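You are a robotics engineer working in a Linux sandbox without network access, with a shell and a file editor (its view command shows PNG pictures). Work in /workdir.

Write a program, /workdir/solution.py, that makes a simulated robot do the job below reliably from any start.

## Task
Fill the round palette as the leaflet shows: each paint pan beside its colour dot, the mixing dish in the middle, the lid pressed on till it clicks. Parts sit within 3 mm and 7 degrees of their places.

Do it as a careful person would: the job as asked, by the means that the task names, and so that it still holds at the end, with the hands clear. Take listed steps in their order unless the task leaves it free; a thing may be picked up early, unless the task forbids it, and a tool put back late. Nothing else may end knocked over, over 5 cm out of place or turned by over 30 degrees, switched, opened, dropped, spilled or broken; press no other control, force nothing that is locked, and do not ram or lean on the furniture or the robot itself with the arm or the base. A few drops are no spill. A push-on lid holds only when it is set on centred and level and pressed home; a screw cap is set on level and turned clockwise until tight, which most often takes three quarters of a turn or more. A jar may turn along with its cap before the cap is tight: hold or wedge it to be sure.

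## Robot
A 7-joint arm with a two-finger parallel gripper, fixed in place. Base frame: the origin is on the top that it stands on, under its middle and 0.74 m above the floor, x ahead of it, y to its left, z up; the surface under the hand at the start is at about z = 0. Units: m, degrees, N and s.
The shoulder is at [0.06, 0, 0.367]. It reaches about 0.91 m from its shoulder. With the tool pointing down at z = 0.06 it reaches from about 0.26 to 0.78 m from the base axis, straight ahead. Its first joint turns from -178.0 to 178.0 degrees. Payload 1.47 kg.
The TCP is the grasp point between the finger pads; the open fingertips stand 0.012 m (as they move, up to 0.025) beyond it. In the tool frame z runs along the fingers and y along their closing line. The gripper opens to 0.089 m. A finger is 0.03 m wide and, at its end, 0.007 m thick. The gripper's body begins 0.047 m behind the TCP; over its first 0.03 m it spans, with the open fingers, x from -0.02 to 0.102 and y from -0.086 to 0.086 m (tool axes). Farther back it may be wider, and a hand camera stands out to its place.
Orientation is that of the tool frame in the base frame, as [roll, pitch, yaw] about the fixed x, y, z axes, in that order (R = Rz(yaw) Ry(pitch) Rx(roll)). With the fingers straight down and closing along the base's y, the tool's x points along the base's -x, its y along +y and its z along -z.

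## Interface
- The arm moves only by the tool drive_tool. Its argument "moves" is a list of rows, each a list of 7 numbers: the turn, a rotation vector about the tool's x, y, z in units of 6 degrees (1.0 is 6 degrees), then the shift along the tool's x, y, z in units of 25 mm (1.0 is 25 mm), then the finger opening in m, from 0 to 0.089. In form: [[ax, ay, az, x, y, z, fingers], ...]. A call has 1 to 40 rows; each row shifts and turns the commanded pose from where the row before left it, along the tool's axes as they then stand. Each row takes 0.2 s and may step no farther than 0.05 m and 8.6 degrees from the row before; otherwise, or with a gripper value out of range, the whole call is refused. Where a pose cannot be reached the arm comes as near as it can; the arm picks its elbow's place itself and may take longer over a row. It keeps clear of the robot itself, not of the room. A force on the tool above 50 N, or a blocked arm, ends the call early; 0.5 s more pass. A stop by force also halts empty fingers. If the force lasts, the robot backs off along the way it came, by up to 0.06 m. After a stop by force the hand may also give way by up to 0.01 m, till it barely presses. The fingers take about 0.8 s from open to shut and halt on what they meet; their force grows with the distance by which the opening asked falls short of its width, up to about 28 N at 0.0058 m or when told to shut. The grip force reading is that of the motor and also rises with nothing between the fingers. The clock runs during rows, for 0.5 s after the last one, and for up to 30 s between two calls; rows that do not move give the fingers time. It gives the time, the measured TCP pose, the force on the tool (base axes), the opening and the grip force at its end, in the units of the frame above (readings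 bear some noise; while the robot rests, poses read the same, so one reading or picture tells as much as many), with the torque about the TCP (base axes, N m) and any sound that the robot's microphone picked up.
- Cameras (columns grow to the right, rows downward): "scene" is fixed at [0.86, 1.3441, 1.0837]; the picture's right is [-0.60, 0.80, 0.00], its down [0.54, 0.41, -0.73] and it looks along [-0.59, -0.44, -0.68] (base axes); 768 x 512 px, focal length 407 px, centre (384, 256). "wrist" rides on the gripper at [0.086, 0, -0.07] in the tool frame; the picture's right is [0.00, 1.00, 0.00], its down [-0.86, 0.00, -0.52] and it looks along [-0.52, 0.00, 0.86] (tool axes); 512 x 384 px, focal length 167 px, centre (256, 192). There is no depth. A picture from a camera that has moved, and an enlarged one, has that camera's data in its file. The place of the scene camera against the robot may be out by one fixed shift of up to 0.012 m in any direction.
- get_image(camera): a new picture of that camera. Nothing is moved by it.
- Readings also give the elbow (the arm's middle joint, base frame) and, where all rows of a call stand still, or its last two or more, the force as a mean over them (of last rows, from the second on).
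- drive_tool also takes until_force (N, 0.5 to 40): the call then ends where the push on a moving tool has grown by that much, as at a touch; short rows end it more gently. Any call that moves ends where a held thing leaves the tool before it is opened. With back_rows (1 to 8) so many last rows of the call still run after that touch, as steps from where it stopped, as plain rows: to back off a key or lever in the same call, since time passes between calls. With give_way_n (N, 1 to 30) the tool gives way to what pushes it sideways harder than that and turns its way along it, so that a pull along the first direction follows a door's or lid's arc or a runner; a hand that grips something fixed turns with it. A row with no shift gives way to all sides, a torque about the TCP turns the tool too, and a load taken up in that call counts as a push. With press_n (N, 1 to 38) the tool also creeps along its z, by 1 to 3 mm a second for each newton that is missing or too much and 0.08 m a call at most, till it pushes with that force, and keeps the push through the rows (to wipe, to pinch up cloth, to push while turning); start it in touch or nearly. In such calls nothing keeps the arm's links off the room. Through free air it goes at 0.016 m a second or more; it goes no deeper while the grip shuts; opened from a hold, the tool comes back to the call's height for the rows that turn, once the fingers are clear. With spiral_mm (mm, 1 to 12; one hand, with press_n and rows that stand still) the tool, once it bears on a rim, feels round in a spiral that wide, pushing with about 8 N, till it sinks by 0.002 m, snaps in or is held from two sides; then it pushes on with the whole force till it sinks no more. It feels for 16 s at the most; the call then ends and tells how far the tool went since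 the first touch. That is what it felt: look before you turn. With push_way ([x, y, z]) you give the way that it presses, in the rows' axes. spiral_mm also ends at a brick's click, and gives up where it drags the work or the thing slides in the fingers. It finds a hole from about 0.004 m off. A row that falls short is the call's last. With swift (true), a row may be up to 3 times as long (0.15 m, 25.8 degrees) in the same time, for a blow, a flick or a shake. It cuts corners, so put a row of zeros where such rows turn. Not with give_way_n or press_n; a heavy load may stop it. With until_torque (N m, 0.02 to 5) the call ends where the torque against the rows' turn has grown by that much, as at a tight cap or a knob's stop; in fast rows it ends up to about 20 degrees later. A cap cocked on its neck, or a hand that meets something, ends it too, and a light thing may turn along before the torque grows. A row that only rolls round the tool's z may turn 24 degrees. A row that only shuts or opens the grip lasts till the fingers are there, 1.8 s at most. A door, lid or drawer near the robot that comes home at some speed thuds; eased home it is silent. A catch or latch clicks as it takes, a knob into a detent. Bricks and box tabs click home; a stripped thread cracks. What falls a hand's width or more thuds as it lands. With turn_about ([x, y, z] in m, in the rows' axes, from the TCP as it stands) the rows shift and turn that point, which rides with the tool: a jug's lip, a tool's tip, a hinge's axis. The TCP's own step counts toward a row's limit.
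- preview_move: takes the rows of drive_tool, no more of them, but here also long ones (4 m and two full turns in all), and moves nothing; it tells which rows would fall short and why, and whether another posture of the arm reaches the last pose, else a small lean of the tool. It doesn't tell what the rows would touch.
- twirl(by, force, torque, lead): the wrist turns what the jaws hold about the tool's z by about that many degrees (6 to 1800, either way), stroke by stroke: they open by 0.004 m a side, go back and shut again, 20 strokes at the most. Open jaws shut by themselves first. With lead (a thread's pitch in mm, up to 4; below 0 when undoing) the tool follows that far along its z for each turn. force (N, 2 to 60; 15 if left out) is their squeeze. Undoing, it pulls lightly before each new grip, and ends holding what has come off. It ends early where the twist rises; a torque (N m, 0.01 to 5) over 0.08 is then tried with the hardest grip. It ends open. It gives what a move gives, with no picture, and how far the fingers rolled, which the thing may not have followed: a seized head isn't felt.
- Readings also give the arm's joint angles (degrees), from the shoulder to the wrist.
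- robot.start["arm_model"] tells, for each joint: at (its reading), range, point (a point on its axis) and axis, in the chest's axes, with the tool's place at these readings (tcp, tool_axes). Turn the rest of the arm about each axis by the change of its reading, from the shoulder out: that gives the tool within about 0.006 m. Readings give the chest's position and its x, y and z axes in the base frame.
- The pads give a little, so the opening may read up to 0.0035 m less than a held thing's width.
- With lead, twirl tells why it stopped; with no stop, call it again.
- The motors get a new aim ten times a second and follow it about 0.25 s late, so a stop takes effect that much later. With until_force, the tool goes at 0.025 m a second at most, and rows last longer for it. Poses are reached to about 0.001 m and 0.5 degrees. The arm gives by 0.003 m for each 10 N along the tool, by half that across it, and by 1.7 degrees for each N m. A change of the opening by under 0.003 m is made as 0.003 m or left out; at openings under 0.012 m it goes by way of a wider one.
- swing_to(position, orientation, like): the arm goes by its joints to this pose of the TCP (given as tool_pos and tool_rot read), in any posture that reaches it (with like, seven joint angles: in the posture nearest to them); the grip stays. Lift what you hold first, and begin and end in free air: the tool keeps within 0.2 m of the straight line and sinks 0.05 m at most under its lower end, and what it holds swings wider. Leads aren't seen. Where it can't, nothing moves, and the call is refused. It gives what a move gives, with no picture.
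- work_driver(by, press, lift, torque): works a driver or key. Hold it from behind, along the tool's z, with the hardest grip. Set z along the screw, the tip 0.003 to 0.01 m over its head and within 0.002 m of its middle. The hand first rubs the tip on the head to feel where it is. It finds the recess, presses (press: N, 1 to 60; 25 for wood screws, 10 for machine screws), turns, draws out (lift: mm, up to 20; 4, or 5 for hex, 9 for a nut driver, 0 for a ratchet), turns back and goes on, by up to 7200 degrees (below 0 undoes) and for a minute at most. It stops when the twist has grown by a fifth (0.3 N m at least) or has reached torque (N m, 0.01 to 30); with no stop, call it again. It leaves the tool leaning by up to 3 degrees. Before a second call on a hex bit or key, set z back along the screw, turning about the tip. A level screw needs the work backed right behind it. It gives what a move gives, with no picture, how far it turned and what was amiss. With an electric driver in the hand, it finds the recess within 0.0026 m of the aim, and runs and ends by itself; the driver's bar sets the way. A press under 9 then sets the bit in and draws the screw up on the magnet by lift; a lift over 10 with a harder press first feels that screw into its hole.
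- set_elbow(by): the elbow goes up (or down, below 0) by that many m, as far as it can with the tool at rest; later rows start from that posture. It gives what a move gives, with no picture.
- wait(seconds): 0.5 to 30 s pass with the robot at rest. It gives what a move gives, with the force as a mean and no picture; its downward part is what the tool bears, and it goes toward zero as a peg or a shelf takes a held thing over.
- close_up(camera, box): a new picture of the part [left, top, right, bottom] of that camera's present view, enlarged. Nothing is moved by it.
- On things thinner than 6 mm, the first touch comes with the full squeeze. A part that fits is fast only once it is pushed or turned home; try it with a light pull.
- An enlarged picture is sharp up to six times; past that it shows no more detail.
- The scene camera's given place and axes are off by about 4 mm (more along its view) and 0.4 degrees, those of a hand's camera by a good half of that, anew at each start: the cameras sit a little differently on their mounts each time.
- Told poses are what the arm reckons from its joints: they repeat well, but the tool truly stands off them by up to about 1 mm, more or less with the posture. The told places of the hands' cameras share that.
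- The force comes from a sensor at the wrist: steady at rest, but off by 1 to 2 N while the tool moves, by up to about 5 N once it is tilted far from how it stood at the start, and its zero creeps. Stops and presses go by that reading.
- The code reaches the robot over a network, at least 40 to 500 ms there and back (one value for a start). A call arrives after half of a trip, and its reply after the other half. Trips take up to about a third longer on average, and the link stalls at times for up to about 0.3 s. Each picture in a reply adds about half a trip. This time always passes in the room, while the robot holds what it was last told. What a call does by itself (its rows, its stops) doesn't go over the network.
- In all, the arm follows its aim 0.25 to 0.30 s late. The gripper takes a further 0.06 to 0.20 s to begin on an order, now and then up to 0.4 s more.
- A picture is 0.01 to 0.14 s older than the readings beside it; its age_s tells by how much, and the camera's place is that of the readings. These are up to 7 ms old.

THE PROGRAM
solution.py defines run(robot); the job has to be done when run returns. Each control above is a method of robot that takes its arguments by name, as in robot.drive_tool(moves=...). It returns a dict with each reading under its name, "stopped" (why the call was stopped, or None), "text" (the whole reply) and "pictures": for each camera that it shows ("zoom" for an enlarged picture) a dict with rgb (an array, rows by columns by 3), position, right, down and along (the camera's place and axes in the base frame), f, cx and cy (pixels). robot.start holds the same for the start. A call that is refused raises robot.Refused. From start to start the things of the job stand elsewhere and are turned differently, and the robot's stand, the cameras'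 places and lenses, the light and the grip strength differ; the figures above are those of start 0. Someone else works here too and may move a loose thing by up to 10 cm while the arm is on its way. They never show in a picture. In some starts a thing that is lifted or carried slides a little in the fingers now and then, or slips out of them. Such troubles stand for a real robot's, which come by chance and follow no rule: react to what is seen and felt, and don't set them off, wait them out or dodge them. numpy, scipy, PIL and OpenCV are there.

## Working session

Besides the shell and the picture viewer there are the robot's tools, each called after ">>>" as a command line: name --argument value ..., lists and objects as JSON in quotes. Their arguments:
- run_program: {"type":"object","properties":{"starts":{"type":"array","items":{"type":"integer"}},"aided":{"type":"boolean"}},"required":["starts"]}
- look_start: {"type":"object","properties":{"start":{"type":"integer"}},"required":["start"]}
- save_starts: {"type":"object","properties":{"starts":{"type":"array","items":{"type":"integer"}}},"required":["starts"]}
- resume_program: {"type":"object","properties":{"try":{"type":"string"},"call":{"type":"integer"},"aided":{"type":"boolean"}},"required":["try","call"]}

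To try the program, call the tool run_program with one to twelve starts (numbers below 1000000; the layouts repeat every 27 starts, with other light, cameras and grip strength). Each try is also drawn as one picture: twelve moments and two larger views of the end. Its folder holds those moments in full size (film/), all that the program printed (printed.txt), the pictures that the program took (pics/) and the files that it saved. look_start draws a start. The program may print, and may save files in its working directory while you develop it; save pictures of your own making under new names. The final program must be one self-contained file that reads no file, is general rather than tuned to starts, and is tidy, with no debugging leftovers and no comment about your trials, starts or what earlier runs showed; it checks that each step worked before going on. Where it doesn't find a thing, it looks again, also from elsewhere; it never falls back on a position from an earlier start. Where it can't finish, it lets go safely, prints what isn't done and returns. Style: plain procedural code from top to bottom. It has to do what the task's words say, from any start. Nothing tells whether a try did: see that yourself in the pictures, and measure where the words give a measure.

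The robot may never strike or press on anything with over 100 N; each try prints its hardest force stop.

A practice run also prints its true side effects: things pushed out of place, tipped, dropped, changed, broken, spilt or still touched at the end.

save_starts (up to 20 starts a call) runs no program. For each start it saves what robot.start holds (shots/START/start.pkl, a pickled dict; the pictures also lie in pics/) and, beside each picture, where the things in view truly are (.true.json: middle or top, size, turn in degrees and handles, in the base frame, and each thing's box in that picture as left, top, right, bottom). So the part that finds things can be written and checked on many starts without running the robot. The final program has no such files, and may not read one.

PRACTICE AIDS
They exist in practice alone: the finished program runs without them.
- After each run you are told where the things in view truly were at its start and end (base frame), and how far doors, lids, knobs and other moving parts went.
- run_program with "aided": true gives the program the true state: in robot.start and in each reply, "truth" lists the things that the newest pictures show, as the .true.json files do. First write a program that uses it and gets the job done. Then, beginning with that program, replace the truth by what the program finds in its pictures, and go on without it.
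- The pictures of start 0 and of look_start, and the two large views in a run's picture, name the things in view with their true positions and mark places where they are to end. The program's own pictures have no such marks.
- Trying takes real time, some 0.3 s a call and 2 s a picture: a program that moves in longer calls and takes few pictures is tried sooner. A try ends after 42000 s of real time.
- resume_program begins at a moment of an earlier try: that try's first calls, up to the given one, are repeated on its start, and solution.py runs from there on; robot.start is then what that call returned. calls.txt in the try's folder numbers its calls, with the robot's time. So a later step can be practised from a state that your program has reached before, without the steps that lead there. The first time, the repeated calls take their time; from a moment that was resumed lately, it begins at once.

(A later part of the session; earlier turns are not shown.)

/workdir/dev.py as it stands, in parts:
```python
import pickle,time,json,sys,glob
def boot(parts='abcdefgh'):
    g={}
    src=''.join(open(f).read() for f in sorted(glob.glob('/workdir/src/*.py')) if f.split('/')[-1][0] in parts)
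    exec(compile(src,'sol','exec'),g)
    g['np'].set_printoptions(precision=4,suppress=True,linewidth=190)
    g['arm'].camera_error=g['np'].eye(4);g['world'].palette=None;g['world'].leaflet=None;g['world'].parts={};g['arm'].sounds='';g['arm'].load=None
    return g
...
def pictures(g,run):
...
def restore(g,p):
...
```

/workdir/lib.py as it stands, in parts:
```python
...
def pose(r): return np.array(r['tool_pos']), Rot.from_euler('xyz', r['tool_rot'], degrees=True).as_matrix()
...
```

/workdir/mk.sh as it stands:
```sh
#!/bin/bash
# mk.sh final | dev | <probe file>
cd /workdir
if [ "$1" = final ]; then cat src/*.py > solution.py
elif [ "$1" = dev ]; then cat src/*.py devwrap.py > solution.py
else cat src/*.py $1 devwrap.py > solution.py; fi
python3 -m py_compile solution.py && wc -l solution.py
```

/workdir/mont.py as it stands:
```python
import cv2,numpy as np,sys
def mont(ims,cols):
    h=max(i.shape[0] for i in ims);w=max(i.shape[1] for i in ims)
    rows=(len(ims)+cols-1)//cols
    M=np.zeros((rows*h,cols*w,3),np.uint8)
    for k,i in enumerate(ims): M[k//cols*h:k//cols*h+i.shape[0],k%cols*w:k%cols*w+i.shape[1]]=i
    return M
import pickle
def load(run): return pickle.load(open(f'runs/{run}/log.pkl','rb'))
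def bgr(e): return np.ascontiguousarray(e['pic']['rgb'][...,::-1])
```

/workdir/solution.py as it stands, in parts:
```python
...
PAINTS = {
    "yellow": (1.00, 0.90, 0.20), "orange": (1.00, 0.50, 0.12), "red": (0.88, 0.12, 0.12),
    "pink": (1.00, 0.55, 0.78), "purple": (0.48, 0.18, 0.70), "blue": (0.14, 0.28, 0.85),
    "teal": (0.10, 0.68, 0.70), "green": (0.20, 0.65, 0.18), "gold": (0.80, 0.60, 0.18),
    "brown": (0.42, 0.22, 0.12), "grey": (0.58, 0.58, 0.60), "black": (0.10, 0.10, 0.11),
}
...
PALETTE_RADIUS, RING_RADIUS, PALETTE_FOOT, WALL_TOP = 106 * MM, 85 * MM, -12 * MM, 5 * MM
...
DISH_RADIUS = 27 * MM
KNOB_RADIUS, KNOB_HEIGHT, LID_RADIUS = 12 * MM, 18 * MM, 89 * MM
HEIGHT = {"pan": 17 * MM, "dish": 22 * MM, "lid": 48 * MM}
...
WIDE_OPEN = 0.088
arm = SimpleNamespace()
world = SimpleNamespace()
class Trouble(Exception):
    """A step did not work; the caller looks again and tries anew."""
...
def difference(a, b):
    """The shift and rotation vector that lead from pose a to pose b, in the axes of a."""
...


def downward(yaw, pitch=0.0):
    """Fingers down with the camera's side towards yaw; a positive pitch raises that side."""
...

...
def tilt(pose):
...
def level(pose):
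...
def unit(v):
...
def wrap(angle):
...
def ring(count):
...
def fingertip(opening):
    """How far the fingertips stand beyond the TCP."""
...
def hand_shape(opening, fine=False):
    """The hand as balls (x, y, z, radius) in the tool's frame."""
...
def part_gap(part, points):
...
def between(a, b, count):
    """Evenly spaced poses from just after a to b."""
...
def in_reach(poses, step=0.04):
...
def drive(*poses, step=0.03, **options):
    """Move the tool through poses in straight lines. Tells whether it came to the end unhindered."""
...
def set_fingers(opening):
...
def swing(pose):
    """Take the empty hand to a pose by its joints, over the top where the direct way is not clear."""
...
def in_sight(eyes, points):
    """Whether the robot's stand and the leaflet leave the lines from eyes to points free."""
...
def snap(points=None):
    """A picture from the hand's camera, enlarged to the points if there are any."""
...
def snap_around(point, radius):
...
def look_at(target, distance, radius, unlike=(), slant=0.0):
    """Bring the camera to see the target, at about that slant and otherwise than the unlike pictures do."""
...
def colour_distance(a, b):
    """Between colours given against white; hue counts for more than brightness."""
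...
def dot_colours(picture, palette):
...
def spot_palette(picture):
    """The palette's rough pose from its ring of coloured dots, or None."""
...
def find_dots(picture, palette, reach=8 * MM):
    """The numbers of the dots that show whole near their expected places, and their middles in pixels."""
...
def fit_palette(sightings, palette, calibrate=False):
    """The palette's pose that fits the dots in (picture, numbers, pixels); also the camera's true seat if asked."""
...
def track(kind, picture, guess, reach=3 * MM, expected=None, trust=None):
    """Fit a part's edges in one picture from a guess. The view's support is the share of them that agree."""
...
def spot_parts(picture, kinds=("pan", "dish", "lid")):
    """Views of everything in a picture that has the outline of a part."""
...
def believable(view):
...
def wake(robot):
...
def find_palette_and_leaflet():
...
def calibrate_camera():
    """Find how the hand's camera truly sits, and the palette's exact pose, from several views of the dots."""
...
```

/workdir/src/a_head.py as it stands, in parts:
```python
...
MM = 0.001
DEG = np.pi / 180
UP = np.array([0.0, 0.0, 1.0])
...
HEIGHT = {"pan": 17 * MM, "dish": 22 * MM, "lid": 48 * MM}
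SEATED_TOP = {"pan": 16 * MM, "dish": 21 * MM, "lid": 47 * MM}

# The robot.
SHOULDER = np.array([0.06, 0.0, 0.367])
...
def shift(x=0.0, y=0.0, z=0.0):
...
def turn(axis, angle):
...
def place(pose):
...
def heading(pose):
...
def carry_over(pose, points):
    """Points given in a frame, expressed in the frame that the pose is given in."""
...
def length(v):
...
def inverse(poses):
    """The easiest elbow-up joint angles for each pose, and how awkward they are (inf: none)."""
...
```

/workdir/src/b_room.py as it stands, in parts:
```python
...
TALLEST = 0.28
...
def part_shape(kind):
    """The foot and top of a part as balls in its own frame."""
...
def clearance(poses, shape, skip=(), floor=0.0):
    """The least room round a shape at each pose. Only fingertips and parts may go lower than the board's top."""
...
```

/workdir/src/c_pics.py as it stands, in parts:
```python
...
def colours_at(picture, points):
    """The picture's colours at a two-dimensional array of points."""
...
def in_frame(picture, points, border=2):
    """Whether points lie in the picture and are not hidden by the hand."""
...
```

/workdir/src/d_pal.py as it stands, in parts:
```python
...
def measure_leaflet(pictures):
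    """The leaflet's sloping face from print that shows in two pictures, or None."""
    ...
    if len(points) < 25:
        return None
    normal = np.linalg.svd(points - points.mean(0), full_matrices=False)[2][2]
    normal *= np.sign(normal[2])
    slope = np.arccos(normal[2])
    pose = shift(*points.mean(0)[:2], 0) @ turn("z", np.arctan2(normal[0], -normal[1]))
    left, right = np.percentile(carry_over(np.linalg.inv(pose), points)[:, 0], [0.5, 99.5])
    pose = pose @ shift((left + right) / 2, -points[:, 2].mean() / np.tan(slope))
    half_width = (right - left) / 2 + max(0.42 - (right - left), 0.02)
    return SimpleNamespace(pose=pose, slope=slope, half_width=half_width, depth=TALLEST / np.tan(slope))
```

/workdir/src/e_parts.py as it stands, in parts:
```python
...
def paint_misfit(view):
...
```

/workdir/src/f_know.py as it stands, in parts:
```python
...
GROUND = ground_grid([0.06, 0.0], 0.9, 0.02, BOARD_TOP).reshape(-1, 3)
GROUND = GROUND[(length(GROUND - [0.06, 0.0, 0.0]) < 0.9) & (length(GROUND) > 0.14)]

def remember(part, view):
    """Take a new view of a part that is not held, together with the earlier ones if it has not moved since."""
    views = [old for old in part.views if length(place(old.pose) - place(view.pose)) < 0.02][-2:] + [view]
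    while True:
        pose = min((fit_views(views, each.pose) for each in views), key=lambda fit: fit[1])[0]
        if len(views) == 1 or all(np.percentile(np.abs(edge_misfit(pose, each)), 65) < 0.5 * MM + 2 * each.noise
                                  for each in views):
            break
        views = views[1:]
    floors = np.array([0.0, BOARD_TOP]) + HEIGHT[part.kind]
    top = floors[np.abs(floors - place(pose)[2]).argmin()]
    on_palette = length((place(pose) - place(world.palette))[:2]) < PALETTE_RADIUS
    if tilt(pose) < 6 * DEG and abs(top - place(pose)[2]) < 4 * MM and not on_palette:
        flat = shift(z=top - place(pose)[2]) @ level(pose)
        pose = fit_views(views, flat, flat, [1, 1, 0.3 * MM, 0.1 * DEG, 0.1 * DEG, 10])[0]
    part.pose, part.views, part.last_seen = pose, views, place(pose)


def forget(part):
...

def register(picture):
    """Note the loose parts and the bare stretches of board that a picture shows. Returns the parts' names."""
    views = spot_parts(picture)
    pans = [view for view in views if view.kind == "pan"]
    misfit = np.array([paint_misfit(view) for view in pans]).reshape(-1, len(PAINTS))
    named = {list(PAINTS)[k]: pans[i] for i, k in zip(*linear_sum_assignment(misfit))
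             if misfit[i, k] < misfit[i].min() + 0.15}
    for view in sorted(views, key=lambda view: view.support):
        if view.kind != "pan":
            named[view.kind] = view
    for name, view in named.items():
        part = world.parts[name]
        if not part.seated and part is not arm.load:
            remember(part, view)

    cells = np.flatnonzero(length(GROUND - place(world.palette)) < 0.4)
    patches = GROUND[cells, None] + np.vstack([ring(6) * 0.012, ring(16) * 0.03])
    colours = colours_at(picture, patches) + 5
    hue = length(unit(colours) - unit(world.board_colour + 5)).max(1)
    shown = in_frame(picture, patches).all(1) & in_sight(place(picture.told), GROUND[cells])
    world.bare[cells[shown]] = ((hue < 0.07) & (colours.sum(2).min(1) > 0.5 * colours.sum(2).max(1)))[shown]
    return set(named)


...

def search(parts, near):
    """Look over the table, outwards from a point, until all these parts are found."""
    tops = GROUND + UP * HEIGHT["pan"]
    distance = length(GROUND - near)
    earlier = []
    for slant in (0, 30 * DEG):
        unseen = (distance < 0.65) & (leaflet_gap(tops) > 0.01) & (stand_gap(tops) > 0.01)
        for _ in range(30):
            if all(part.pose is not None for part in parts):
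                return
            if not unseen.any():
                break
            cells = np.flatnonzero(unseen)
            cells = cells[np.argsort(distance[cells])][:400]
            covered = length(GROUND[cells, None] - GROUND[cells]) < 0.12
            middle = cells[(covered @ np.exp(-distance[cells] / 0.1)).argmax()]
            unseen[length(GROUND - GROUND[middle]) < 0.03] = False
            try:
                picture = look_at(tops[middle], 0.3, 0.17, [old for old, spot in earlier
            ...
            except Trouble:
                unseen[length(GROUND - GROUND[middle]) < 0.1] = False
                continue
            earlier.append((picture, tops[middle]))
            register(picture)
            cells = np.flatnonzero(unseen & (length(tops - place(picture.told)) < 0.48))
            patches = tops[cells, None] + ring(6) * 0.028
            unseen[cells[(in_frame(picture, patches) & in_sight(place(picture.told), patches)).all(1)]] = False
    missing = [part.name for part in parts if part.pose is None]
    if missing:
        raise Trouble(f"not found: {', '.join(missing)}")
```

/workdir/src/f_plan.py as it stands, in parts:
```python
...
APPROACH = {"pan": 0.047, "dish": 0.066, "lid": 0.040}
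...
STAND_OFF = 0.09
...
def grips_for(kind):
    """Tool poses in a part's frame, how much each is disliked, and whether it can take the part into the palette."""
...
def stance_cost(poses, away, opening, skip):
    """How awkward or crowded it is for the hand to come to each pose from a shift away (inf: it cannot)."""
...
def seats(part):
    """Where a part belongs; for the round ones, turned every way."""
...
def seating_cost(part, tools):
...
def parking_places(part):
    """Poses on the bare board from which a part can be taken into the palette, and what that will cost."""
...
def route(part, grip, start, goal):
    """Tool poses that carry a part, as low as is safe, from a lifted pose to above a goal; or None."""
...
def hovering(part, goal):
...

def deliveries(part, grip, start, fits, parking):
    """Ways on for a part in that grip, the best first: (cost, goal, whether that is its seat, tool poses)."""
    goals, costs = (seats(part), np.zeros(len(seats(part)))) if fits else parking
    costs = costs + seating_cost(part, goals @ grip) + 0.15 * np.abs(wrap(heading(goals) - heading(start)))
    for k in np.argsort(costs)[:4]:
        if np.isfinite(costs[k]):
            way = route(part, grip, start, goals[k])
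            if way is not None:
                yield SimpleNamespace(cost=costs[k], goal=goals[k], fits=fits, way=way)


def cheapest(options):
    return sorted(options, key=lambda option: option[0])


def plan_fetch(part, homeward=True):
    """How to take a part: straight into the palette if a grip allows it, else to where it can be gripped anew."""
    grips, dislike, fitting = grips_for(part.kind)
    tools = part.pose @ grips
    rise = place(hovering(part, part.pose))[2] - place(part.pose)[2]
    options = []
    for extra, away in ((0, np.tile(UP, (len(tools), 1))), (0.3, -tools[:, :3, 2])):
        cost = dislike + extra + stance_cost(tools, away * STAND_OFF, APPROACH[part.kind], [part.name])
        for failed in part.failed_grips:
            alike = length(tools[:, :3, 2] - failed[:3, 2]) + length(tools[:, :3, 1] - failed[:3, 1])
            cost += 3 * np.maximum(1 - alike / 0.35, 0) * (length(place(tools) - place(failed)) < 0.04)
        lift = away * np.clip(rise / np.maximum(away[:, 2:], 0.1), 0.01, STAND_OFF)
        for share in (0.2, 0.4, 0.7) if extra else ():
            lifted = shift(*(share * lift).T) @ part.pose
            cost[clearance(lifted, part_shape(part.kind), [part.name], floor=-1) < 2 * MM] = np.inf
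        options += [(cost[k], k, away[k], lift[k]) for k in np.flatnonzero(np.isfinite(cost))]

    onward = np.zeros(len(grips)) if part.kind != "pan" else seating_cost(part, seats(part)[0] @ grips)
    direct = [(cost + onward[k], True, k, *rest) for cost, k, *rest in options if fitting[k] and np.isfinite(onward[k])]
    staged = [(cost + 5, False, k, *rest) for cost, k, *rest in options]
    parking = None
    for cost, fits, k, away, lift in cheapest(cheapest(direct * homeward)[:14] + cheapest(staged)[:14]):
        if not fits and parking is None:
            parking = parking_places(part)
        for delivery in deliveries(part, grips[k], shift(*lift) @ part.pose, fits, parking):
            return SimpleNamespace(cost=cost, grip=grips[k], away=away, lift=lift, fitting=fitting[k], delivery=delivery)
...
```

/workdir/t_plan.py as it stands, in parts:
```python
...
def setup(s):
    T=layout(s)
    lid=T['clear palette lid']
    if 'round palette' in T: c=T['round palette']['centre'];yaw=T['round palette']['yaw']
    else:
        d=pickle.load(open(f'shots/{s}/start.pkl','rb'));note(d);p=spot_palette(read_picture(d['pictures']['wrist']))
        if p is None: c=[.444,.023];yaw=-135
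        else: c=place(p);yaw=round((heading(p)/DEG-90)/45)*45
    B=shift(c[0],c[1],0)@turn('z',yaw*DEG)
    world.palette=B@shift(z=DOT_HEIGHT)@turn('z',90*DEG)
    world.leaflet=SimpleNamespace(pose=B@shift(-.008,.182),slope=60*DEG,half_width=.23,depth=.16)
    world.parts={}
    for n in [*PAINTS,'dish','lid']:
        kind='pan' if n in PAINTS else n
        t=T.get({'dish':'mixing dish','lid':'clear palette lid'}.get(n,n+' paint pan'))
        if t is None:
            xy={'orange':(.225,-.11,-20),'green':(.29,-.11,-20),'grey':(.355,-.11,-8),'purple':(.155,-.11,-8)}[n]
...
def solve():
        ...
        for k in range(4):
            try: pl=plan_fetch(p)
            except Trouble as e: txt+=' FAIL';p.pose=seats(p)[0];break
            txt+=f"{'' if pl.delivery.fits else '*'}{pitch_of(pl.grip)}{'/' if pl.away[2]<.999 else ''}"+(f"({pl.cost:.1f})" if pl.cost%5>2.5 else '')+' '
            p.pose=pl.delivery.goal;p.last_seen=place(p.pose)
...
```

```bash
cd /workdir && python3 - <<'E'
p='/workdir/src/f_plan.py';s=open(p).read()
i=s.index('def deliveries(')
s=s[:i]+'''def deliveries(part, grip, start, fits, parking):
    """Ways on for a part in that grip, to its seat if the grip fits and else to a parking place; the best first."""
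    goals, costs = (seats(part), 0.0) if fits else parking
    rolls = inverse(np.array([start, *goals]) @ grip)[0][:, 6]
    costs = costs + seating_cost(part, goals @ grip) + 0.2 * np.abs(rolls[1:] - rolls[0])
    for k in np.argsort(costs)[:4]:
        if np.isfinite(costs[k]):
            way = route(part, grip, start, goals[k])
            if way is not None:
                yield SimpleNamespace(goal=goals[k], fits=fits, way=way)


def ways_in(part, skew):
    """The grips that the hand can get to, from above or along its fingers, when it leans sideways by skew."""
    grips, dislike, fitting = grips_for(part.kind)
    sideways = np.arctan2(grips[:, 1, 1], grips[:, 0, 1])
    stances = turn("z", sideways) @ turn("y", skew) @ turn("z", -sideways) @ grips
    tools = part.pose @ stances
    rise = place(hovering(part, part.pose))[2] - place(part.pose)[2]
    options = []
    for extra, away in ((0, np.tile(UP, (len(tools), 1))), (0.3, -tools[:, :3, 2])):
        cost = dislike + extra + 8 * abs(skew) + stance_cost(tools, away * STAND_OFF, APPROACH[part.kind], [part.name])
        for failed in part.failed_grips:
            alike = length(tools[:, :3, 2] - failed[:3, 2]) + length(tools[:, :3, 1] - failed[:3, 1])
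            cost += 3 * np.maximum(1 - alike / 0.35, 0) * (length(place(tools) - place(failed)) < 0.04)
        lift = away * np.clip(rise / np.maximum(away[:, 2:], 0.1), 0.01, STAND_OFF)
        for share in (0.2, 0.4, 0.7) if extra else ():
            lifted = shift(*(share * lift).T) @ part.pose
            cost[clearance(lifted, part_shape(part.kind), [part.name], floor=-1) < 2 * MM] = np.inf
        options += [SimpleNamespace(cost=cost[k], grip=grips[k], stance=stances[k], fitting=fitting[k],
                                    away=away[k], lift=lift[k]) for k in np.flatnonzero(np.isfinite(cost))]
    return options


def cheapest(options):
    return sorted(options, key=lambda option: option[0])


def plan_fetch(part, homeward):
    """How to take a part: straight into the palette if a grip allows it, else to where it can be gripped anew."""
    options = ways_in(part, 0.0)
    if all(option.cost > 2.5 for option in options):
        options += ways_in(part, 12 * DEG) + ways_in(part, -12 * DEG)
    direct = [option for option in options if option.fitting and homeward]
    onward = np.zeros(len(direct))
    if direct and part.kind == "pan":
        onward = seating_cost(part, seats(part)[0] @ np.array([option.grip for option in direct]))
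    direct = cheapest((option.cost + cost, True, option) for option, cost in zip(direct, onward) if np.isfinite(cost))
    staged = cheapest((option.cost + 5, False, option) for option in options)
    parking = None
    for _, fits, plan in cheapest(direct[:14] + staged[:14]):
        if not fits and parking is None:
            parking = parking_places(part)
        for delivery in deliveries(part, plan.grip, shift(*plan.lift) @ grasp_pose(part, plan) @ np.linalg.inv(plan.grip),
                                   fits, parking):
            plan.delivery = delivery
            return plan
    return None


def grasp_pose(part, plan, share=0.0):
    """The tool's pose round a part, or that share of the way back to where it stands off."""
    return shift(*plan.away * STAND_OFF * share) @ part.pose @ plan.stance
'''
open(p,'w').write(s)

p='/workdir/src/d_pal.py';s=open(p).read()
old=s[s.index("    half_width = (right - left) / 2 + max"):]
new='''    spare = max(LEAFLET_WIDTH - (right - left), 0.01) / 2
    leaflet = SimpleNamespace(pose=pose, slope=slope, half_width=LEAFLET_WIDTH / 2 + spare, depth=TALLEST / np.tan(slope))

    # The sheet is wider than its print; its ends show as steps in brightness.
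    offsets = np.arange(-spare - 0.01, spare + 0.01, MM)
    steps = np.zeros(len(offsets))
    for picture, side in zip(pictures * 2, (-1, -1, 1, 1)):
        across, height = np.meshgrid(offsets + side * LEAFLET_WIDTH / 2, np.linspace(0.01, 0.12, 23))
        edge = carry_over(pose, np.stack([across, height / np.tan(slope), height], -1))
        inner, outer = (colours_at(picture, edge + side * gap * pose[:3, 0]).min(2) + 20 for gap in (-5 * MM, 5 * MM))
        steps += np.median(np.clip(np.log(inner / outer), 0, 0.7) * in_frame(picture, edge), 0)
    if steps.max() > 0.8:
        leaflet.pose = pose @ shift(offsets[steps > 0.8 * steps.max()].mean())
        leaflet.half_width = LEAFLET_WIDTH / 2 + 4 * MM
    return leaflet
'''
s=s.replace(old,new)
open(p,'w').write(s)
p='/workdir/src/a_head.py';s=open(p).read()
s=s.replace('''SEATED_TOP = {''','''LEAFLET_WIDTH = 0.42
SEATED_TOP = {''').replace('''LEAFLET_WIDTH = 0.42
SEATED_TOP = {"pan": 16 * MM, "dish": 21 * MM, "lid": 47 * MM}
''','''SEATED_TOP = {"pan": 16 * MM, "dish": 21 * MM, "lid": 47 * MM}
LEAFLET_WIDTH = 0.42
''')
open(p,'w').write(s)
p='/workdir/t_plan.py';s=open(p).read()
s=s.replace('''            try: pl=plan_fetch(p)
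            except Trouble as e: txt+=' FAIL';p.pose=seats(p)[0];break
''','''            pl=plan_fetch(p,True)
            if pl is None: txt+=' FAIL';p.pose=seats(p)[0];break
            if np.abs(pl.stance-pl.grip).max()>1e-3: txt+='~'
''').replace('pose=B@shift(-.008,.182),slope=60*DEG,half_width=.23','pose=B@shift(-.003,.182),slope=60*DEG,half_width=.214').replace('pl.cost%5>2.5','pl.cost>2.5')
open(p,'w').write(s)
E
python3 t_plan.py 9 16 23 0; python3 - <<'E'
from dev import *
g=boot();globals().update(g)
for run in ['011_start18','011_start23','012_start0','012_start9','012_start12','012_start5','012_start20','013_start10','013_start13','013_start35']:
    P=pictures(g,run)
    if len(P)<5: continue
    t=P[-1].T.get('leaflet')
    k=[i for i,p in enumerate(P) if p.state['world'].leaflet is not None]
    if t is None or not k: print(run,'none');continue
    k=k[0];restore(g,P[k-1]);lf=measure_leaflet(P[k-2:k])
    Tr=shift(*t['centre'][:2],0)@turn('z',t['yaw']*DEG)
    d=np.linalg.inv(Tr)@lf.pose
    print(run,(place(d)*1000).round(1),round(heading(d)/DEG,1),round(lf.slope/DEG,1),round(lf.half_width*1000))
E
```

```text
9 yel15|ora25|red25|pin35|pur15|blu25|tea25|gre*45/ 25|gol25|bro25|gre*-25/ 25|bla35|dis45|lid0 6
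16 yel25|ora*25 25|red25|pin25|pur15|blu25|tea25|gre*25 25|gol25|bro25|gre*25 25|bla~35|dis25|lid0 7
23 yel15|ora*25/ 25|red0|pin25|pur~*55/(3.7) 25|blu25|tea15|gre*-25 15|gol25|bro25|gre25|bla25|dis25|lid0 5
0 yel15|ora*25 15|red0|pin25|pur*35 25|blu15|tea15|gre*-25 15|gol35|bro25|gre25|bla25|dis25|lid0 10
011_start18 [  -1.1 -100.8    0. ] -0.7 59.9 214
011_start23 [ -2.4 -99.    0. ] -0.3 60.0 214
012_start0 [   1.4 -104.7    0. ] 0.6 59.5 214
012_start9 [ -2.7 -98.6   0. ] -0.3 59.8 214
012_start12 [   3.1 -104.1    0. ] 0.1 59.8 214
013_start10 [  -0.6 -100.8    0. ] -0.9 60.1 214
013_start13 [  -0.7 -100.8    0. ] 0.6 58.8 214
013_start35 [ -0.8 -97.7   0. ] -0.4 60.3 214
```

```bash
cd /workdir && cat > src/h_move.py <<'E'


# ---------------------------------------------------------------- taking a part

def sight(part, radius):
    """Look at a part's place from where the hand is. Tells whether the part shows there."""
    picture = snap_around(place(part.pose), radius + (LID_RADIUS if part.kind == "lid" else DISH_RADIUS))
    return part.name in register(picture) or observe(part, picture)


def come_to(part, plan):
    """Bring the open fingers close to a part, looking on the way. Tells whether the plan still holds."""
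    planned = part.pose
    set_fingers(APPROACH[part.kind])
    swing(grasp_pose(part, plan, 1.0))
    for share, radius in ((0.4, 0.055), (None, 0.02)):
        if not sight(part, radius) and part.name not in register(snap()):
            forget(part)
            raise Trouble("it is not where it was")
        change = difference(planned, part.pose)
        way = np.array([grasp_pose(part, plan, share) for share in (0, 0.1, 0.2, 0.4)])
        if (length(change[:3]) > 15 * MM or length(change[3:]) > 15 * DEG
                or clearance(way, hand_shape(arm.opening, fine=True), [part.name]).min() < -1.5 * MM):
            return False
        if share and not drive(grasp_pose(part, plan, share), step=0.01, until_force=5):
            raise Trouble("the hand is held up on its way down")
    return True


def take(part, plan):
    tool = grasp_pose(part, plan)
    lifted = shift(*plan.lift) @ tool
    if not in_reach(tool, lifted, *plan.delivery.way[1:], plan.delivery.goal @ plan.grip):
        raise Trouble("the arm would fall short")
    drive(tool, step=3 * MM, until_force=4)
    if length(place(arm.pose) - place(tool)) > 2.5 * MM:
        raise Trouble("the fingers meet something")
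    width = set_fingers(WIDTH[part.kind] - 9 * MM)
    if not -4 * MM < width - WIDTH[part.kind] < 3 * MM:
        set_fingers(APPROACH[part.kind])
        raise Trouble("the fingers do not close on it")
    arm.load, arm.grip = part, plan.grip
    forget(part)
    carry([lifted], step=0.01)


def holding():
    return arm.load is not None and arm.reply["opening"] > arm.opening + 2 * MM


def held_pose():
    return arm.pose @ np.linalg.inv(arm.grip)


def carry(way, **options):
    arrived = drive(*way, **options)
    if not holding():
        raise Trouble("it has slipped out of the fingers")
    if not arrived:
        raise Trouble("the hand is held up while it carries")


def measure_grip(part):
    """See how the part truly sits in the fingers. Tells whether it could be made out."""
    expected = held_pose()
    floor = place(expected)[2] - HEIGHT[part.kind]
    picture = snap_around(place(expected), 0.11 if part.kind == "lid" else 0.04)
    view = track(part.kind, picture, expected, 3 * MM, expected, np.array([4 * MM, 4 * MM, 2 * MM, 3 * DEG, 3 * DEG, 5 * DEG]))
    if not believable(view, floor):
        views = [view for view in spot_parts(picture, [part.kind], floor) if length(place(view.pose) - place(expected)) < 0.02]
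        view = max(views, key=lambda view: view.support, default=None)
    if view is not None:
        arm.grip = np.linalg.inv(turned_like(view.pose, expected, part.kind)) @ arm.pose
    return view is not None


# ---------------------------------------------------------------- setting a part down

def lower(part, goal):
    """Bring the held part straight down on a goal until it bears. Tells whether it got there."""
    tool = goal @ arm.grip
    carry([hovering(part, goal) @ arm.grip], step=0.01)
    if drive(shift(z=9 * MM) @ tool, step=3 * MM, until_force=4):
        drive(shift(z=-2 * MM) @ tool, step=1 * MM, until_force=5)
    if not holding():
        raise Trouble("it has slipped out of the fingers")
    return place(arm.pose)[2] - place(tool)[2] < 4.5 * MM


def let_go():
    part, arm.load = arm.load, None
    part.pose, part.last_seen = held_pose(), place(held_pose())
    set_fingers(RELEASE[part.kind])


def withdraw():
    """Draw the empty hand back into free air by the clearest way."""
    if place(arm.pose)[2] > 0.11:
        return
    back, outward = -arm.pose[:3, 2], unit(place(arm.pose) * [1, 1, 0])
    ways = np.array([between(arm.aim, shift(*unit(way) * STAND_OFF) @ arm.aim, 12)
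                     for way in (UP, back, UP + back, UP + outward, UP - outward)])
    room = np.minimum(clearance(ways, hand_shape(arm.opening, fine=True)), 3 * MM).sum(1)
    way = ways[np.argmax(room - np.arange(len(ways)) * MM - np.isinf(inverse(ways[:, -1])[1]))]
    drive(*way[[0, 1, 2, 4, 7, 11]])


def next_delivery(part, homeward):
    """A way on for the held part from where it is now."""
    for fits in (True, False)[not homeward:]:
        for delivery in deliveries(part, arm.grip, held_pose(), fits, None if fits else parking_places(part)):
            if in_reach(*delivery.way[1:], delivery.goal @ arm.grip):
                return delivery
    raise Trouble("there is nowhere to put it")


def deliver(part, delivery):
    """Carry the held part on and set it down; on the board if it will not go into its seat."""
    for attempt in range(6):
        carry(delivery.way[1:])
        goal, before = delivery.goal, world.palette
        ready = measure_grip(part) or not delivery.fits
        if delivery.fits:
            ready = locate_palette() and ready
            goal = world.palette @ np.linalg.inv(before) @ goal
        ready = ready and clearance(goal @ arm.grip, hand_shape(RELEASE[part.kind], fine=True), [part.name]) > -2.5 * MM
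        if ready and length((place(goal) - place(held_pose()))[:2]) < 0.02:
            if lower(part, goal):
                let_go()
                withdraw()
                return
            carry([shift(z=place(hovering(part, goal) - held_pose())[2]) @ arm.aim], step=0.01)
            world.bare[length((GROUND - place(goal))[:, :2]) < 0.05] = False
        delivery = next_delivery(part, homeward=delivery.fits and ready and attempt < 2)
    raise Trouble("it cannot be set down")


def back_off():
    """After trouble: stand whatever is still held on what is under it, and draw the hand back."""
    part = arm.load
    if holding():
        drive(shift(z=HEIGHT[part.kind] - place(held_pose())[2]) @ arm.aim, step=2 * MM, until_force=4)
        let_go()
    elif part is not None:
        arm.load, part.last_seen = None, place(held_pose())
    withdraw()
E
cat > src/i_task.py <<'E'


# ---------------------------------------------------------------- the job

def in_place(part):
    """Whether a part is seen to sit in its seat, with a margin to spare."""
    error = difference(turned_like(seats(part)[0], part.pose, part.kind), part.pose)
    return length(error[:3]) < 2.4 * MM and length(error[3:]) < (2 if part.kind == "lid" else 5) * DEG


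def move(part, plan):
    """Take a part and set it down as planned, then see where it has come to rest."""
    tool = grasp_pose(part, plan)
    try:
        if not come_to(part, plan):
            withdraw()
            return
        take(part, plan)
    except Trouble:
        part.failed_grips.append(tool)
        raise
    deliver(part, plan.delivery)
    if on_palette(part.pose) and not locate_palette():
        inspect([])
    if not observe(part, snap_around(place(part.pose), 0.11 if part.kind == "lid" else 0.04)) and not sight(part, 0.05):
        forget(part)
        raise Trouble("it is not where it was set down")
    part.seated = in_place(part)


def make_room(part):
    """With no grip to be had on a part: look closer, and if that does not help move a neighbour away."""
    pictures, spot = [], place(part.pose)
    for slant in (15 * DEG, 35 * DEG):
        pictures.append(look_at(spot, 0.18, 0.11, pictures, slant))
        register(pictures[-1])
    if part.pose is None or plan_fetch(part, homeward=True) is not None:
        return
    gaps = {other.name: part_gap(other, spot[None])[0] for other in world.parts.values()
            if other is not part and other.pose is not None}
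    for name in sorted(gaps, key=lambda name: gaps[name] + world.parts[name].seated):
        plan = plan_fetch(world.parts[name], homeward=False) if gaps[name] < 0.07 else None
        if plan is not None:
            return move(world.parts[name], plan)
    raise Trouble("there is no way to take it")


def bring_home(part):
    """Keep at a part until it sits in its place, or until nothing more can be tried."""
    for _ in range(12):
        try:
            if part.pose is None and not search([part], part.last_seen):
                return
            plan = plan_fetch(part, homeward=True)
            if plan is None:
                make_room(part)
            else:
                move(part, plan)
        except Trouble as trouble:
            print(f"{part.name}: {trouble}")
            back_off()
        if part.seated:
            return


def inspect(parts):
    """Look the palette over from two sides, and note which of these parts truly sit in their places."""
    set_fingers(WIDE_OPEN)
    tried, pictures = [], []
    for distance, slant in ((0.17, 15), (0.17, 30), (0.2, 20), (0.3, 0), (0.35, 20), (0.2, 30), (0.2, 10)):
        tried.append(look_at(place(world.palette), distance, 0.11, tried, slant * DEG))
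        before = world.palette
        if locate_palette(tried[-1]):
            pictures = pictures + tried[-1:] if length(place(world.palette) - place(before)) < 5 * MM else []
        if len(pictures) == 2:
            break
    else:
        raise Trouble("the palette cannot be made out")
    for part in parts:
        if part.seated:
            part.views = []
            if any([observe(part, picture) for picture in pictures]):
                part.seated = in_place(part)
            else:
                forget(part)


def fill(names):
    """Seat these parts in their order. Tells whether a last look finds them all in place."""
    parts = [world.parts[name] for name in names]
    for _ in range(3):
        for part in parts:
            if not part.seated:
                bring_home(part)
        inspect(parts)
        if all(part.seated for part in parts):
            return True
    return False


def press(lid, force):
    """Push straight down on the lid's knob with the shut fingertips."""
    set_fingers(0.0)
    tools = level(lid.pose) @ downward(np.arange(0, 360, 15) * DEG) @ shift(z=-fingertip(0.0))
    cost = stance_cost(tools, UP * 0.06, 0.0, ["lid"]) + 0.3 * length(inverse(tools)[0] - arm.q)
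    tool = tools[cost.argmin()]
    swing(shift(z=0.06) @ tool)
    if not sight(lid, 0.02) or not in_place(lid):
        lid.seated = False
        raise Trouble("the lid is not centred")
    tool = shift(*place(lid.pose - level(lid.pose) @ shift()) * 0) @ tool
    if drive(shift(z=4 * MM) @ tool, step=4 * MM, until_force=5):
        drive(shift(z=-20 * MM) @ tool, step=0.7 * MM, until_force=force)
    drive(shift(z=0.06) @ tool)


def close_lid():
    """Set the lid on and press it till it clicks. Tells whether it did."""
    lid = world.parts["lid"]
    arm.sounds = ""
    for force in (37, 40, 40, 40):
        if not lid.seated:
            bring_home(lid)
        try:
            if lid.seated:
                press(lid, force)
        except Trouble as trouble:
            print(f"lid: {trouble}")
            back_off()
        if "snap" in arm.sounds or "click" in arm.sounds:
            return True
        lid.seated = lid.seated and force < 40
    return False


def run(robot):
    wake(robot)
    closed = False
    try:
        find_palette_and_leaflet()
        calibrate_camera()
        search(world.parts.values(), place(world.palette))
        closed = fill(PAINTS) and fill([*PAINTS, "dish"]) and close_lid()
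    except (Trouble, robot.Refused) as trouble:
        print(f"Giving up: {trouble}")
        back_off()
    set_fingers(WIDE_OPEN)
    if place(arm.pose)[2] < 0.2 and clearance(shift(z=0.08) @ arm.aim, hand_shape(WIDE_OPEN)) > 0.01:
        drive(shift(z=0.08) @ arm.aim)
    if closed:
        print("Done: the palette is filled and its lid has clicked.")
    else:
        missing = [part.name for part in world.parts.values() if not part.seated]
        print(f"Not done: the lid is not pressed on; not in place: {', '.join(missing) or 'nothing'}.")
E
python3 - <<'E'
p='/workdir/src/f_know.py';s=open(p).read()
s=s.replace('''def remember(part, view):''','''def turned_like(pose, other, kind):
    """A round part's pose is given the heading of another pose; a pan's is left as it is."""
    return pose if kind == "pan" or other is None else pose @ turn("z", heading(other) - heading(pose))


def on_palette(pose):
    return length((place(pose) - place(world.palette))[:2]) < PALETTE_RADIUS


def remember(part, view):''')
s=s.replace('''    on_palette = length((place(pose) - place(world.palette))[:2]) < PALETTE_RADIUS
''','').replace("and not on_palette:","and not on_palette(pose):")
s=s.replace("part.pose, part.views, part.last_seen = pose, views, place(pose)","part.pose, part.views, part.last_seen = turned_like(pose, part.pose, part.kind), views, place(pose)")
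a=s.index('def register(');b=s.index('def search(')
s=s[:a]+'''def looks_bare(picture, spots):
    """For spots on the board: whether the picture shows them, and whether it shows nothing but board there."""
    patches = spots[:, None] + np.vstack([ring(6) * 0.012, ring(16) * 0.03])
    colours = colours_at(picture, patches) + 5
    hue = length(unit(colours) - unit(world.board_colour + 5)).max(1)
    shown = in_frame(picture, patches).all(1) & in_sight(place(picture.told), spots)
    return shown, (hue < 0.07) & (colours.sum(2).min(1) > 0.5 * colours.sum(2).max(1))


def register(picture):
    """Note the loose parts and the bare stretches of board that a picture shows. Returns the parts' names."""
    seated = [part for part in world.parts.values() if part.seated]
    views = [view for view in spot_parts(picture) if not any(
        view.kind == part.kind and length(place(view.pose) - place(part.pose)) < 12 * MM for part in seated)]
    pans = [view for view in views if view.kind == "pan"]
    misfit = np.array([paint_misfit(view) for view in pans]).reshape(-1, len(PAINTS))
    named = {list(PAINTS)[k]: pans[i] for i, k in zip(*linear_sum_assignment(misfit))
             if misfit[i, k] < misfit[i].min() + 0.15}
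    for view in sorted(views, key=lambda view: view.support):
        if view.kind != "pan":
            named[view.kind] = view
    named = {name: view for name, view in named.items() if not world.parts[name].seated}
    for name, view in named.items():
        remember(world.parts[name], view)

    cells = np.flatnonzero(length(GROUND - place(world.palette)) < 0.4)
    shown, bare = looks_bare(picture, GROUND[cells])
    world.bare[cells[shown]] = bare[shown]
    return set(named)


def observe(part, picture):
    """Bring a part's pose up to date from a picture of its place. Tells whether the part shows there."""
    view = track(part.kind, picture, part.pose)
    shows = believable(view) and (part.kind != "pan" or list(PAINTS)[paint_misfit(view).argmin()] == part.name)
    if shows:
        remember(part, view)
    return shows


def locate_palette(picture=None):
    """Bring the palette's pose, and that of all that sits in it, up to date. Tells whether its dots showed."""
    guess = world.palette
    for _ in range(2):
        picture = picture or snap_around(place(guess), 0.11)
        numbers, pixels = find_dots(picture, guess)
        if len(numbers) >= 3:
            pose, misfit = fit_palette([(picture, numbers, pixels)], guess)
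            if misfit < 0.8 * MM and np.median(colour_distance(dot_colours(picture, pose), world.dot_colours)[numbers]) < 0.3:
                for part in world.parts.values():
                    if part.seated:
                        part.pose = pose @ np.linalg.inv(world.palette) @ part.pose
                world.palette = pose
                return True
        guess, picture = spot_palette(snap()), None
        if guess is None:
            break
    return False


'''+s[b:]
s=s.replace('''    """Look over the table, outwards from a point, until all these parts are found."""
    tops''','''    """Look over the table, outwards from a point, until all these parts are found. Tells whether they were."""
    near = place(world.palette) if near is None else near
    set_fingers(WIDE_OPEN)
    tops''')
s=s.replace('''for part in parts):
                return
''','''for part in parts):
                return True
''')
s=s[:s.index("    missing = [part.name for part in parts")]+"    return all(part.pose is not None for part in parts)\n"
open(p,'w').write(s)
p='/workdir/src/i_task.py';s=open(p).read()
s=s.replace('''    tool = shift(*place(lid.pose - level(lid.pose) @ shift()) * 0) @ tool
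''','''    tool[:3, 3] = place(lid.pose) + UP * fingertip(0.0)
''')
open(p,'w').write(s)
E
cat > devwrap.py <<'E'


import pickle as _pickle, traceback as _tb, time as _time, sys as _sys, copy as _copy
np.set_printoptions(precision=4,suppress=True,linewidth=170)
_LOG=[];_TRUTH={};_NOTES=[]
def tag(t): _LOG[-1]['tag']=t
def _say(*a): _NOTES.append(f"{len(_LOG)-1:4d} {arm.reply['time']:6.1f} "+' '.join(str(x) for x in a))
def _light(w):
    w=_copy.copy(w);w.parts={n:_copy.copy(p) for n,p in w.parts.items()}
    for p in w.parts.values():
        p.views=[SimpleNamespace(**{k:x for k,x in vars(v).items() if k!='picture'}) for v in p.views]
    return w
def _who():
    f=_sys._getframe(2);out=[]
    while f and len(out)<3:
        n=f.f_code.co_name
        if n not in('snap','snap_around','call','_keep','_w','drive','<genexpr>','<listcomp>'): out.append(n)
        f=f.f_back
    return '<'.join(out[:2])
class _Proxy:
    def __init__(s,robot):
        s._r=robot;s.start=robot.start;s.Refused=robot.Refused;s._keep('start',{},robot.start)
    def _keep(s,name,kw,r):
        for t in r.get('truth',[]): _TRUTH[t['name']]=t
        e=dict(name=name,kw=kw,r={k:v for k,v in r.items() if k not in('pictures','truth')},T=dict(_TRUTH),tag=_who(),pics={})
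        for c,p in r.get('pictures',{}).items():
            if name in('start','get_image','close_up'): e['pics'][c]={**p,'rgb':cv2.imencode('.png',p['rgb'])[1]}
        if e['pics'] and name!='start':
            e['state']=_pickle.dumps(dict(pose=arm.pose,opening=arm.reply['opening'],err=arm.camera_error,world=_light(world),grip=getattr(arm,'grip',None),load=arm.load and arm.load.name))
        _LOG.append(e)
        if name!='start' and (r.get('heard') or (r.get('stopped') and 'until_force' not in kw)): _say('!!',e['tag'],r.get('stopped'),r.get('heard'))
    def __getattr__(s,name):
        f=getattr(s._r,name)
        def call(**kw):
            try: r=f(**kw)
            except s.Refused as e:
                _LOG.append(dict(name=name,kw=kw,refused=str(e),pics={},tag=''));_say('REFUSED',name,e);raise
            s._keep(name,kw,r);return r
        return call
def _err(part,pose):
    t=_TRUTH.get({'dish':'mixing dish','lid':'clear palette lid'}.get(part.name,part.name+' paint pan'))
    if t is None or pose is None: return ''
    e=(place(pose@shift(z=-HEIGHT[part.kind]/2))-t['centre'])*1000
    return f"err {e.round(1)} tilt {tilt(pose)/DEG:.1f}/{t['tilt']}"+(f" yaw {wrap(heading(pose)-t['yaw']*DEG)/DEG:.1f}" if part.kind=='pan' else '')
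def _six(d): return np.r_[d[:3]*1000,d[3:]/DEG].round(1)
def _wrap(name,after,before=None):
    f=globals()[name]
    def _w(*a,**k):
        b=before(*a,**k) if before else None
        try: r=f(*a,**k)
        except Trouble as e: _say(name,'TROUBLE',e);raise
        t=after(r,b,*a,**k)
        if t: _say(name,t)
        return r
    globals()[name]=_w
_wrap('plan_fetch',lambda r,b,p,homeward:f"{p.name} at {place(p.pose).round(3)} "+('NONE' if r is None else f"pitch {np.degrees(np.arcsin(r.grip[2,0])):.0f} cost {r.cost:.1f} fits {r.delivery.fits} along {r.away[2]<.999} skew {np.abs(r.stance-r.grip).max()>1e-3}"))
_wrap('come_to',lambda r,b,p,pl:f"{r} {_err(p,p.pose)}")
_wrap('take',lambda r,b,p,pl:f"opening {arm.reply['opening']}")
_wrap('measure_grip',lambda r,b,p:f"{r} change {_six(difference(np.linalg.inv(b),np.linalg.inv(arm.grip)))} {_err(p,held_pose())}",lambda p:arm.grip)
_wrap('locate_palette',lambda r,b,*a:'' if r and length(difference(b,world.palette)[:3])<.0012 else f"{r} moved {_six(difference(b,world.palette))}",lambda *a:world.palette)
_wrap('lower',lambda r,b,p,g:f"{r} off {_six(difference(g,held_pose()))} F {arm.reply['wrist_force']} {'stop' if arm.reply['stopped'] else ''}")
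_wrap('in_place',lambda r,b,p:'' if r and _sys._getframe(2).f_code.co_name=='inspect' else f"{p.name} {r} {_six(difference(turned_like(seats(p)[0],p.pose,p.kind),p.pose))} {_err(p,p.pose)}")
_wrap('search',lambda r,b,ps,n:f"{r} calls {len(_LOG)-b}",lambda *a:len(_LOG))
_wrap('inspect',lambda r,b,ps:f"unseated {[p.name for p in ps if not p.seated]}")
_wrap('in_reach',lambda r,b,*a:'' if r else 'NO '+_LOG[-1]['r']['text'][:300])
_wrap('press',lambda r,b,l,f:f"{f} sounds {arm.sounds}")
_wrap('deliver',lambda *a:'');_wrap('make_room',lambda *a,**k:'done')
_run=run
def run(robot):
    t=_time.time()
    try: _run(_Proxy(robot))
    except Exception: print(_tb.format_exc()[-900:])
    finally:
        _pickle.dump(_LOG,open('log.pkl','wb'));open('notes.txt','w').write('\n'.join(_NOTES)+'\n')
        print('calls',len(_LOG),'pics',sum(bool(e['pics']) for e in _LOG),'robot time',arm.reply['time'],'real',round(_time.time()-t))
E
sed -i "s/parts='abcdefgh'/parts='abcdefghij'/" dev.py; ./mk.sh dev; python3 -m pyflakes solution.py 2>/dev/null | head
```

```text
1579 solution.py
```

>>> run_program --starts '[11]' --aided true

```text
start 11: the program ran to its end; ended at 755 s after 484 calls; force stops 0; side effects: none; picture: runs/014_start11/film.png
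truly, at the start (base frame, m): yellow paint pan middle [0.495, -0.193, 0.018], turned -168.0 degrees; orange paint pan middle [0.105, -0.188, 0.018], turned 160.0 degrees; red paint pan middle [0.575, -0.278, 0.018], turned -175.0 degrees; pink paint pan middle [0.707, -0.197, 0.018], turned 8.0 degrees; purple paint pan middle [0.235, -0.145, 0.018], turned 19.0 degrees; blue paint pan middle [0.473, -0.425, 0.018], turned 123.0 degrees; teal paint pan middle [0.575, -0.193, 0.018], turned -168.0 degrees; green paint pan middle [0.04, -0.188, 0.018], turned 160.0 degrees; gold paint pan middle [0.477, -0.252, 0.018], turned -3.0 degrees; brown paint pan middle [0.646, -0.255, 0.018], turned -32.0 degrees; grey paint pan middle [-0.025, -0.188, 0.018], turned 172.0 degrees; black paint pan middle [0.57, -0.379, 0.018], turned -105.0 degrees; mixing dish middle [0.672, -0.457, 0.02], turned 76.0 degrees; clear palette lid middle [0.075, -0.343, 0.033], turned 180.0 degrees; round palette middle [0.33, -0.298, 0.018], turned -180.0 degrees; palette board middle [0.33, -0.298, 0.005], turned -180.0 degrees
truly, at the end (base frame, m): yellow paint pan middle [0.33, -0.358, 0.029], turned -180.0 degrees; orange paint pan middle [0.301, -0.349, 0.029], turned 150.0 degrees; red paint pan middle [0.279, -0.328, 0.029], turned 120.0 degrees; pink paint pan middle [0.271, -0.298, 0.029], turned 90.0 degrees; purple paint pan middle [0.28, -0.269, 0.029], turned 60.0 degrees; blue paint pan middle [0.3, -0.248, 0.029], turned 30.0 degrees; teal paint pan middle [0.329, -0.239, 0.029], turned 0.0 degrees; green paint pan middle [0.36, -0.248, 0.029], turned -30.0 degrees; gold paint pan middle [0.382, -0.269, 0.029], turned -60.0 degrees; brown paint pan middle [0.389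, -0.298, 0.029], turned -90.0 degrees; grey paint pan middle [0.381, -0.327, 0.029], turned -120.0 degrees; black paint pan middle [0.36, -0.349, 0.029], turned -150.0 degrees; mixing dish middle [0.33, -0.298, 0.031], turned 46.0 degrees; clear palette lid middle [0.33, -0.298, 0.044], turned -148.0 degrees; round palette middle [0.33, -0.298, 0.018], turned -180.0 degrees; palette board middle [0.33, -0.298, 0.005], turned -180.0 degrees
grey: the fingers do not close on it
Done: the palette is filled and its lid has clicked.
calls 485 pics 145 robot time 755.2 real 595
```

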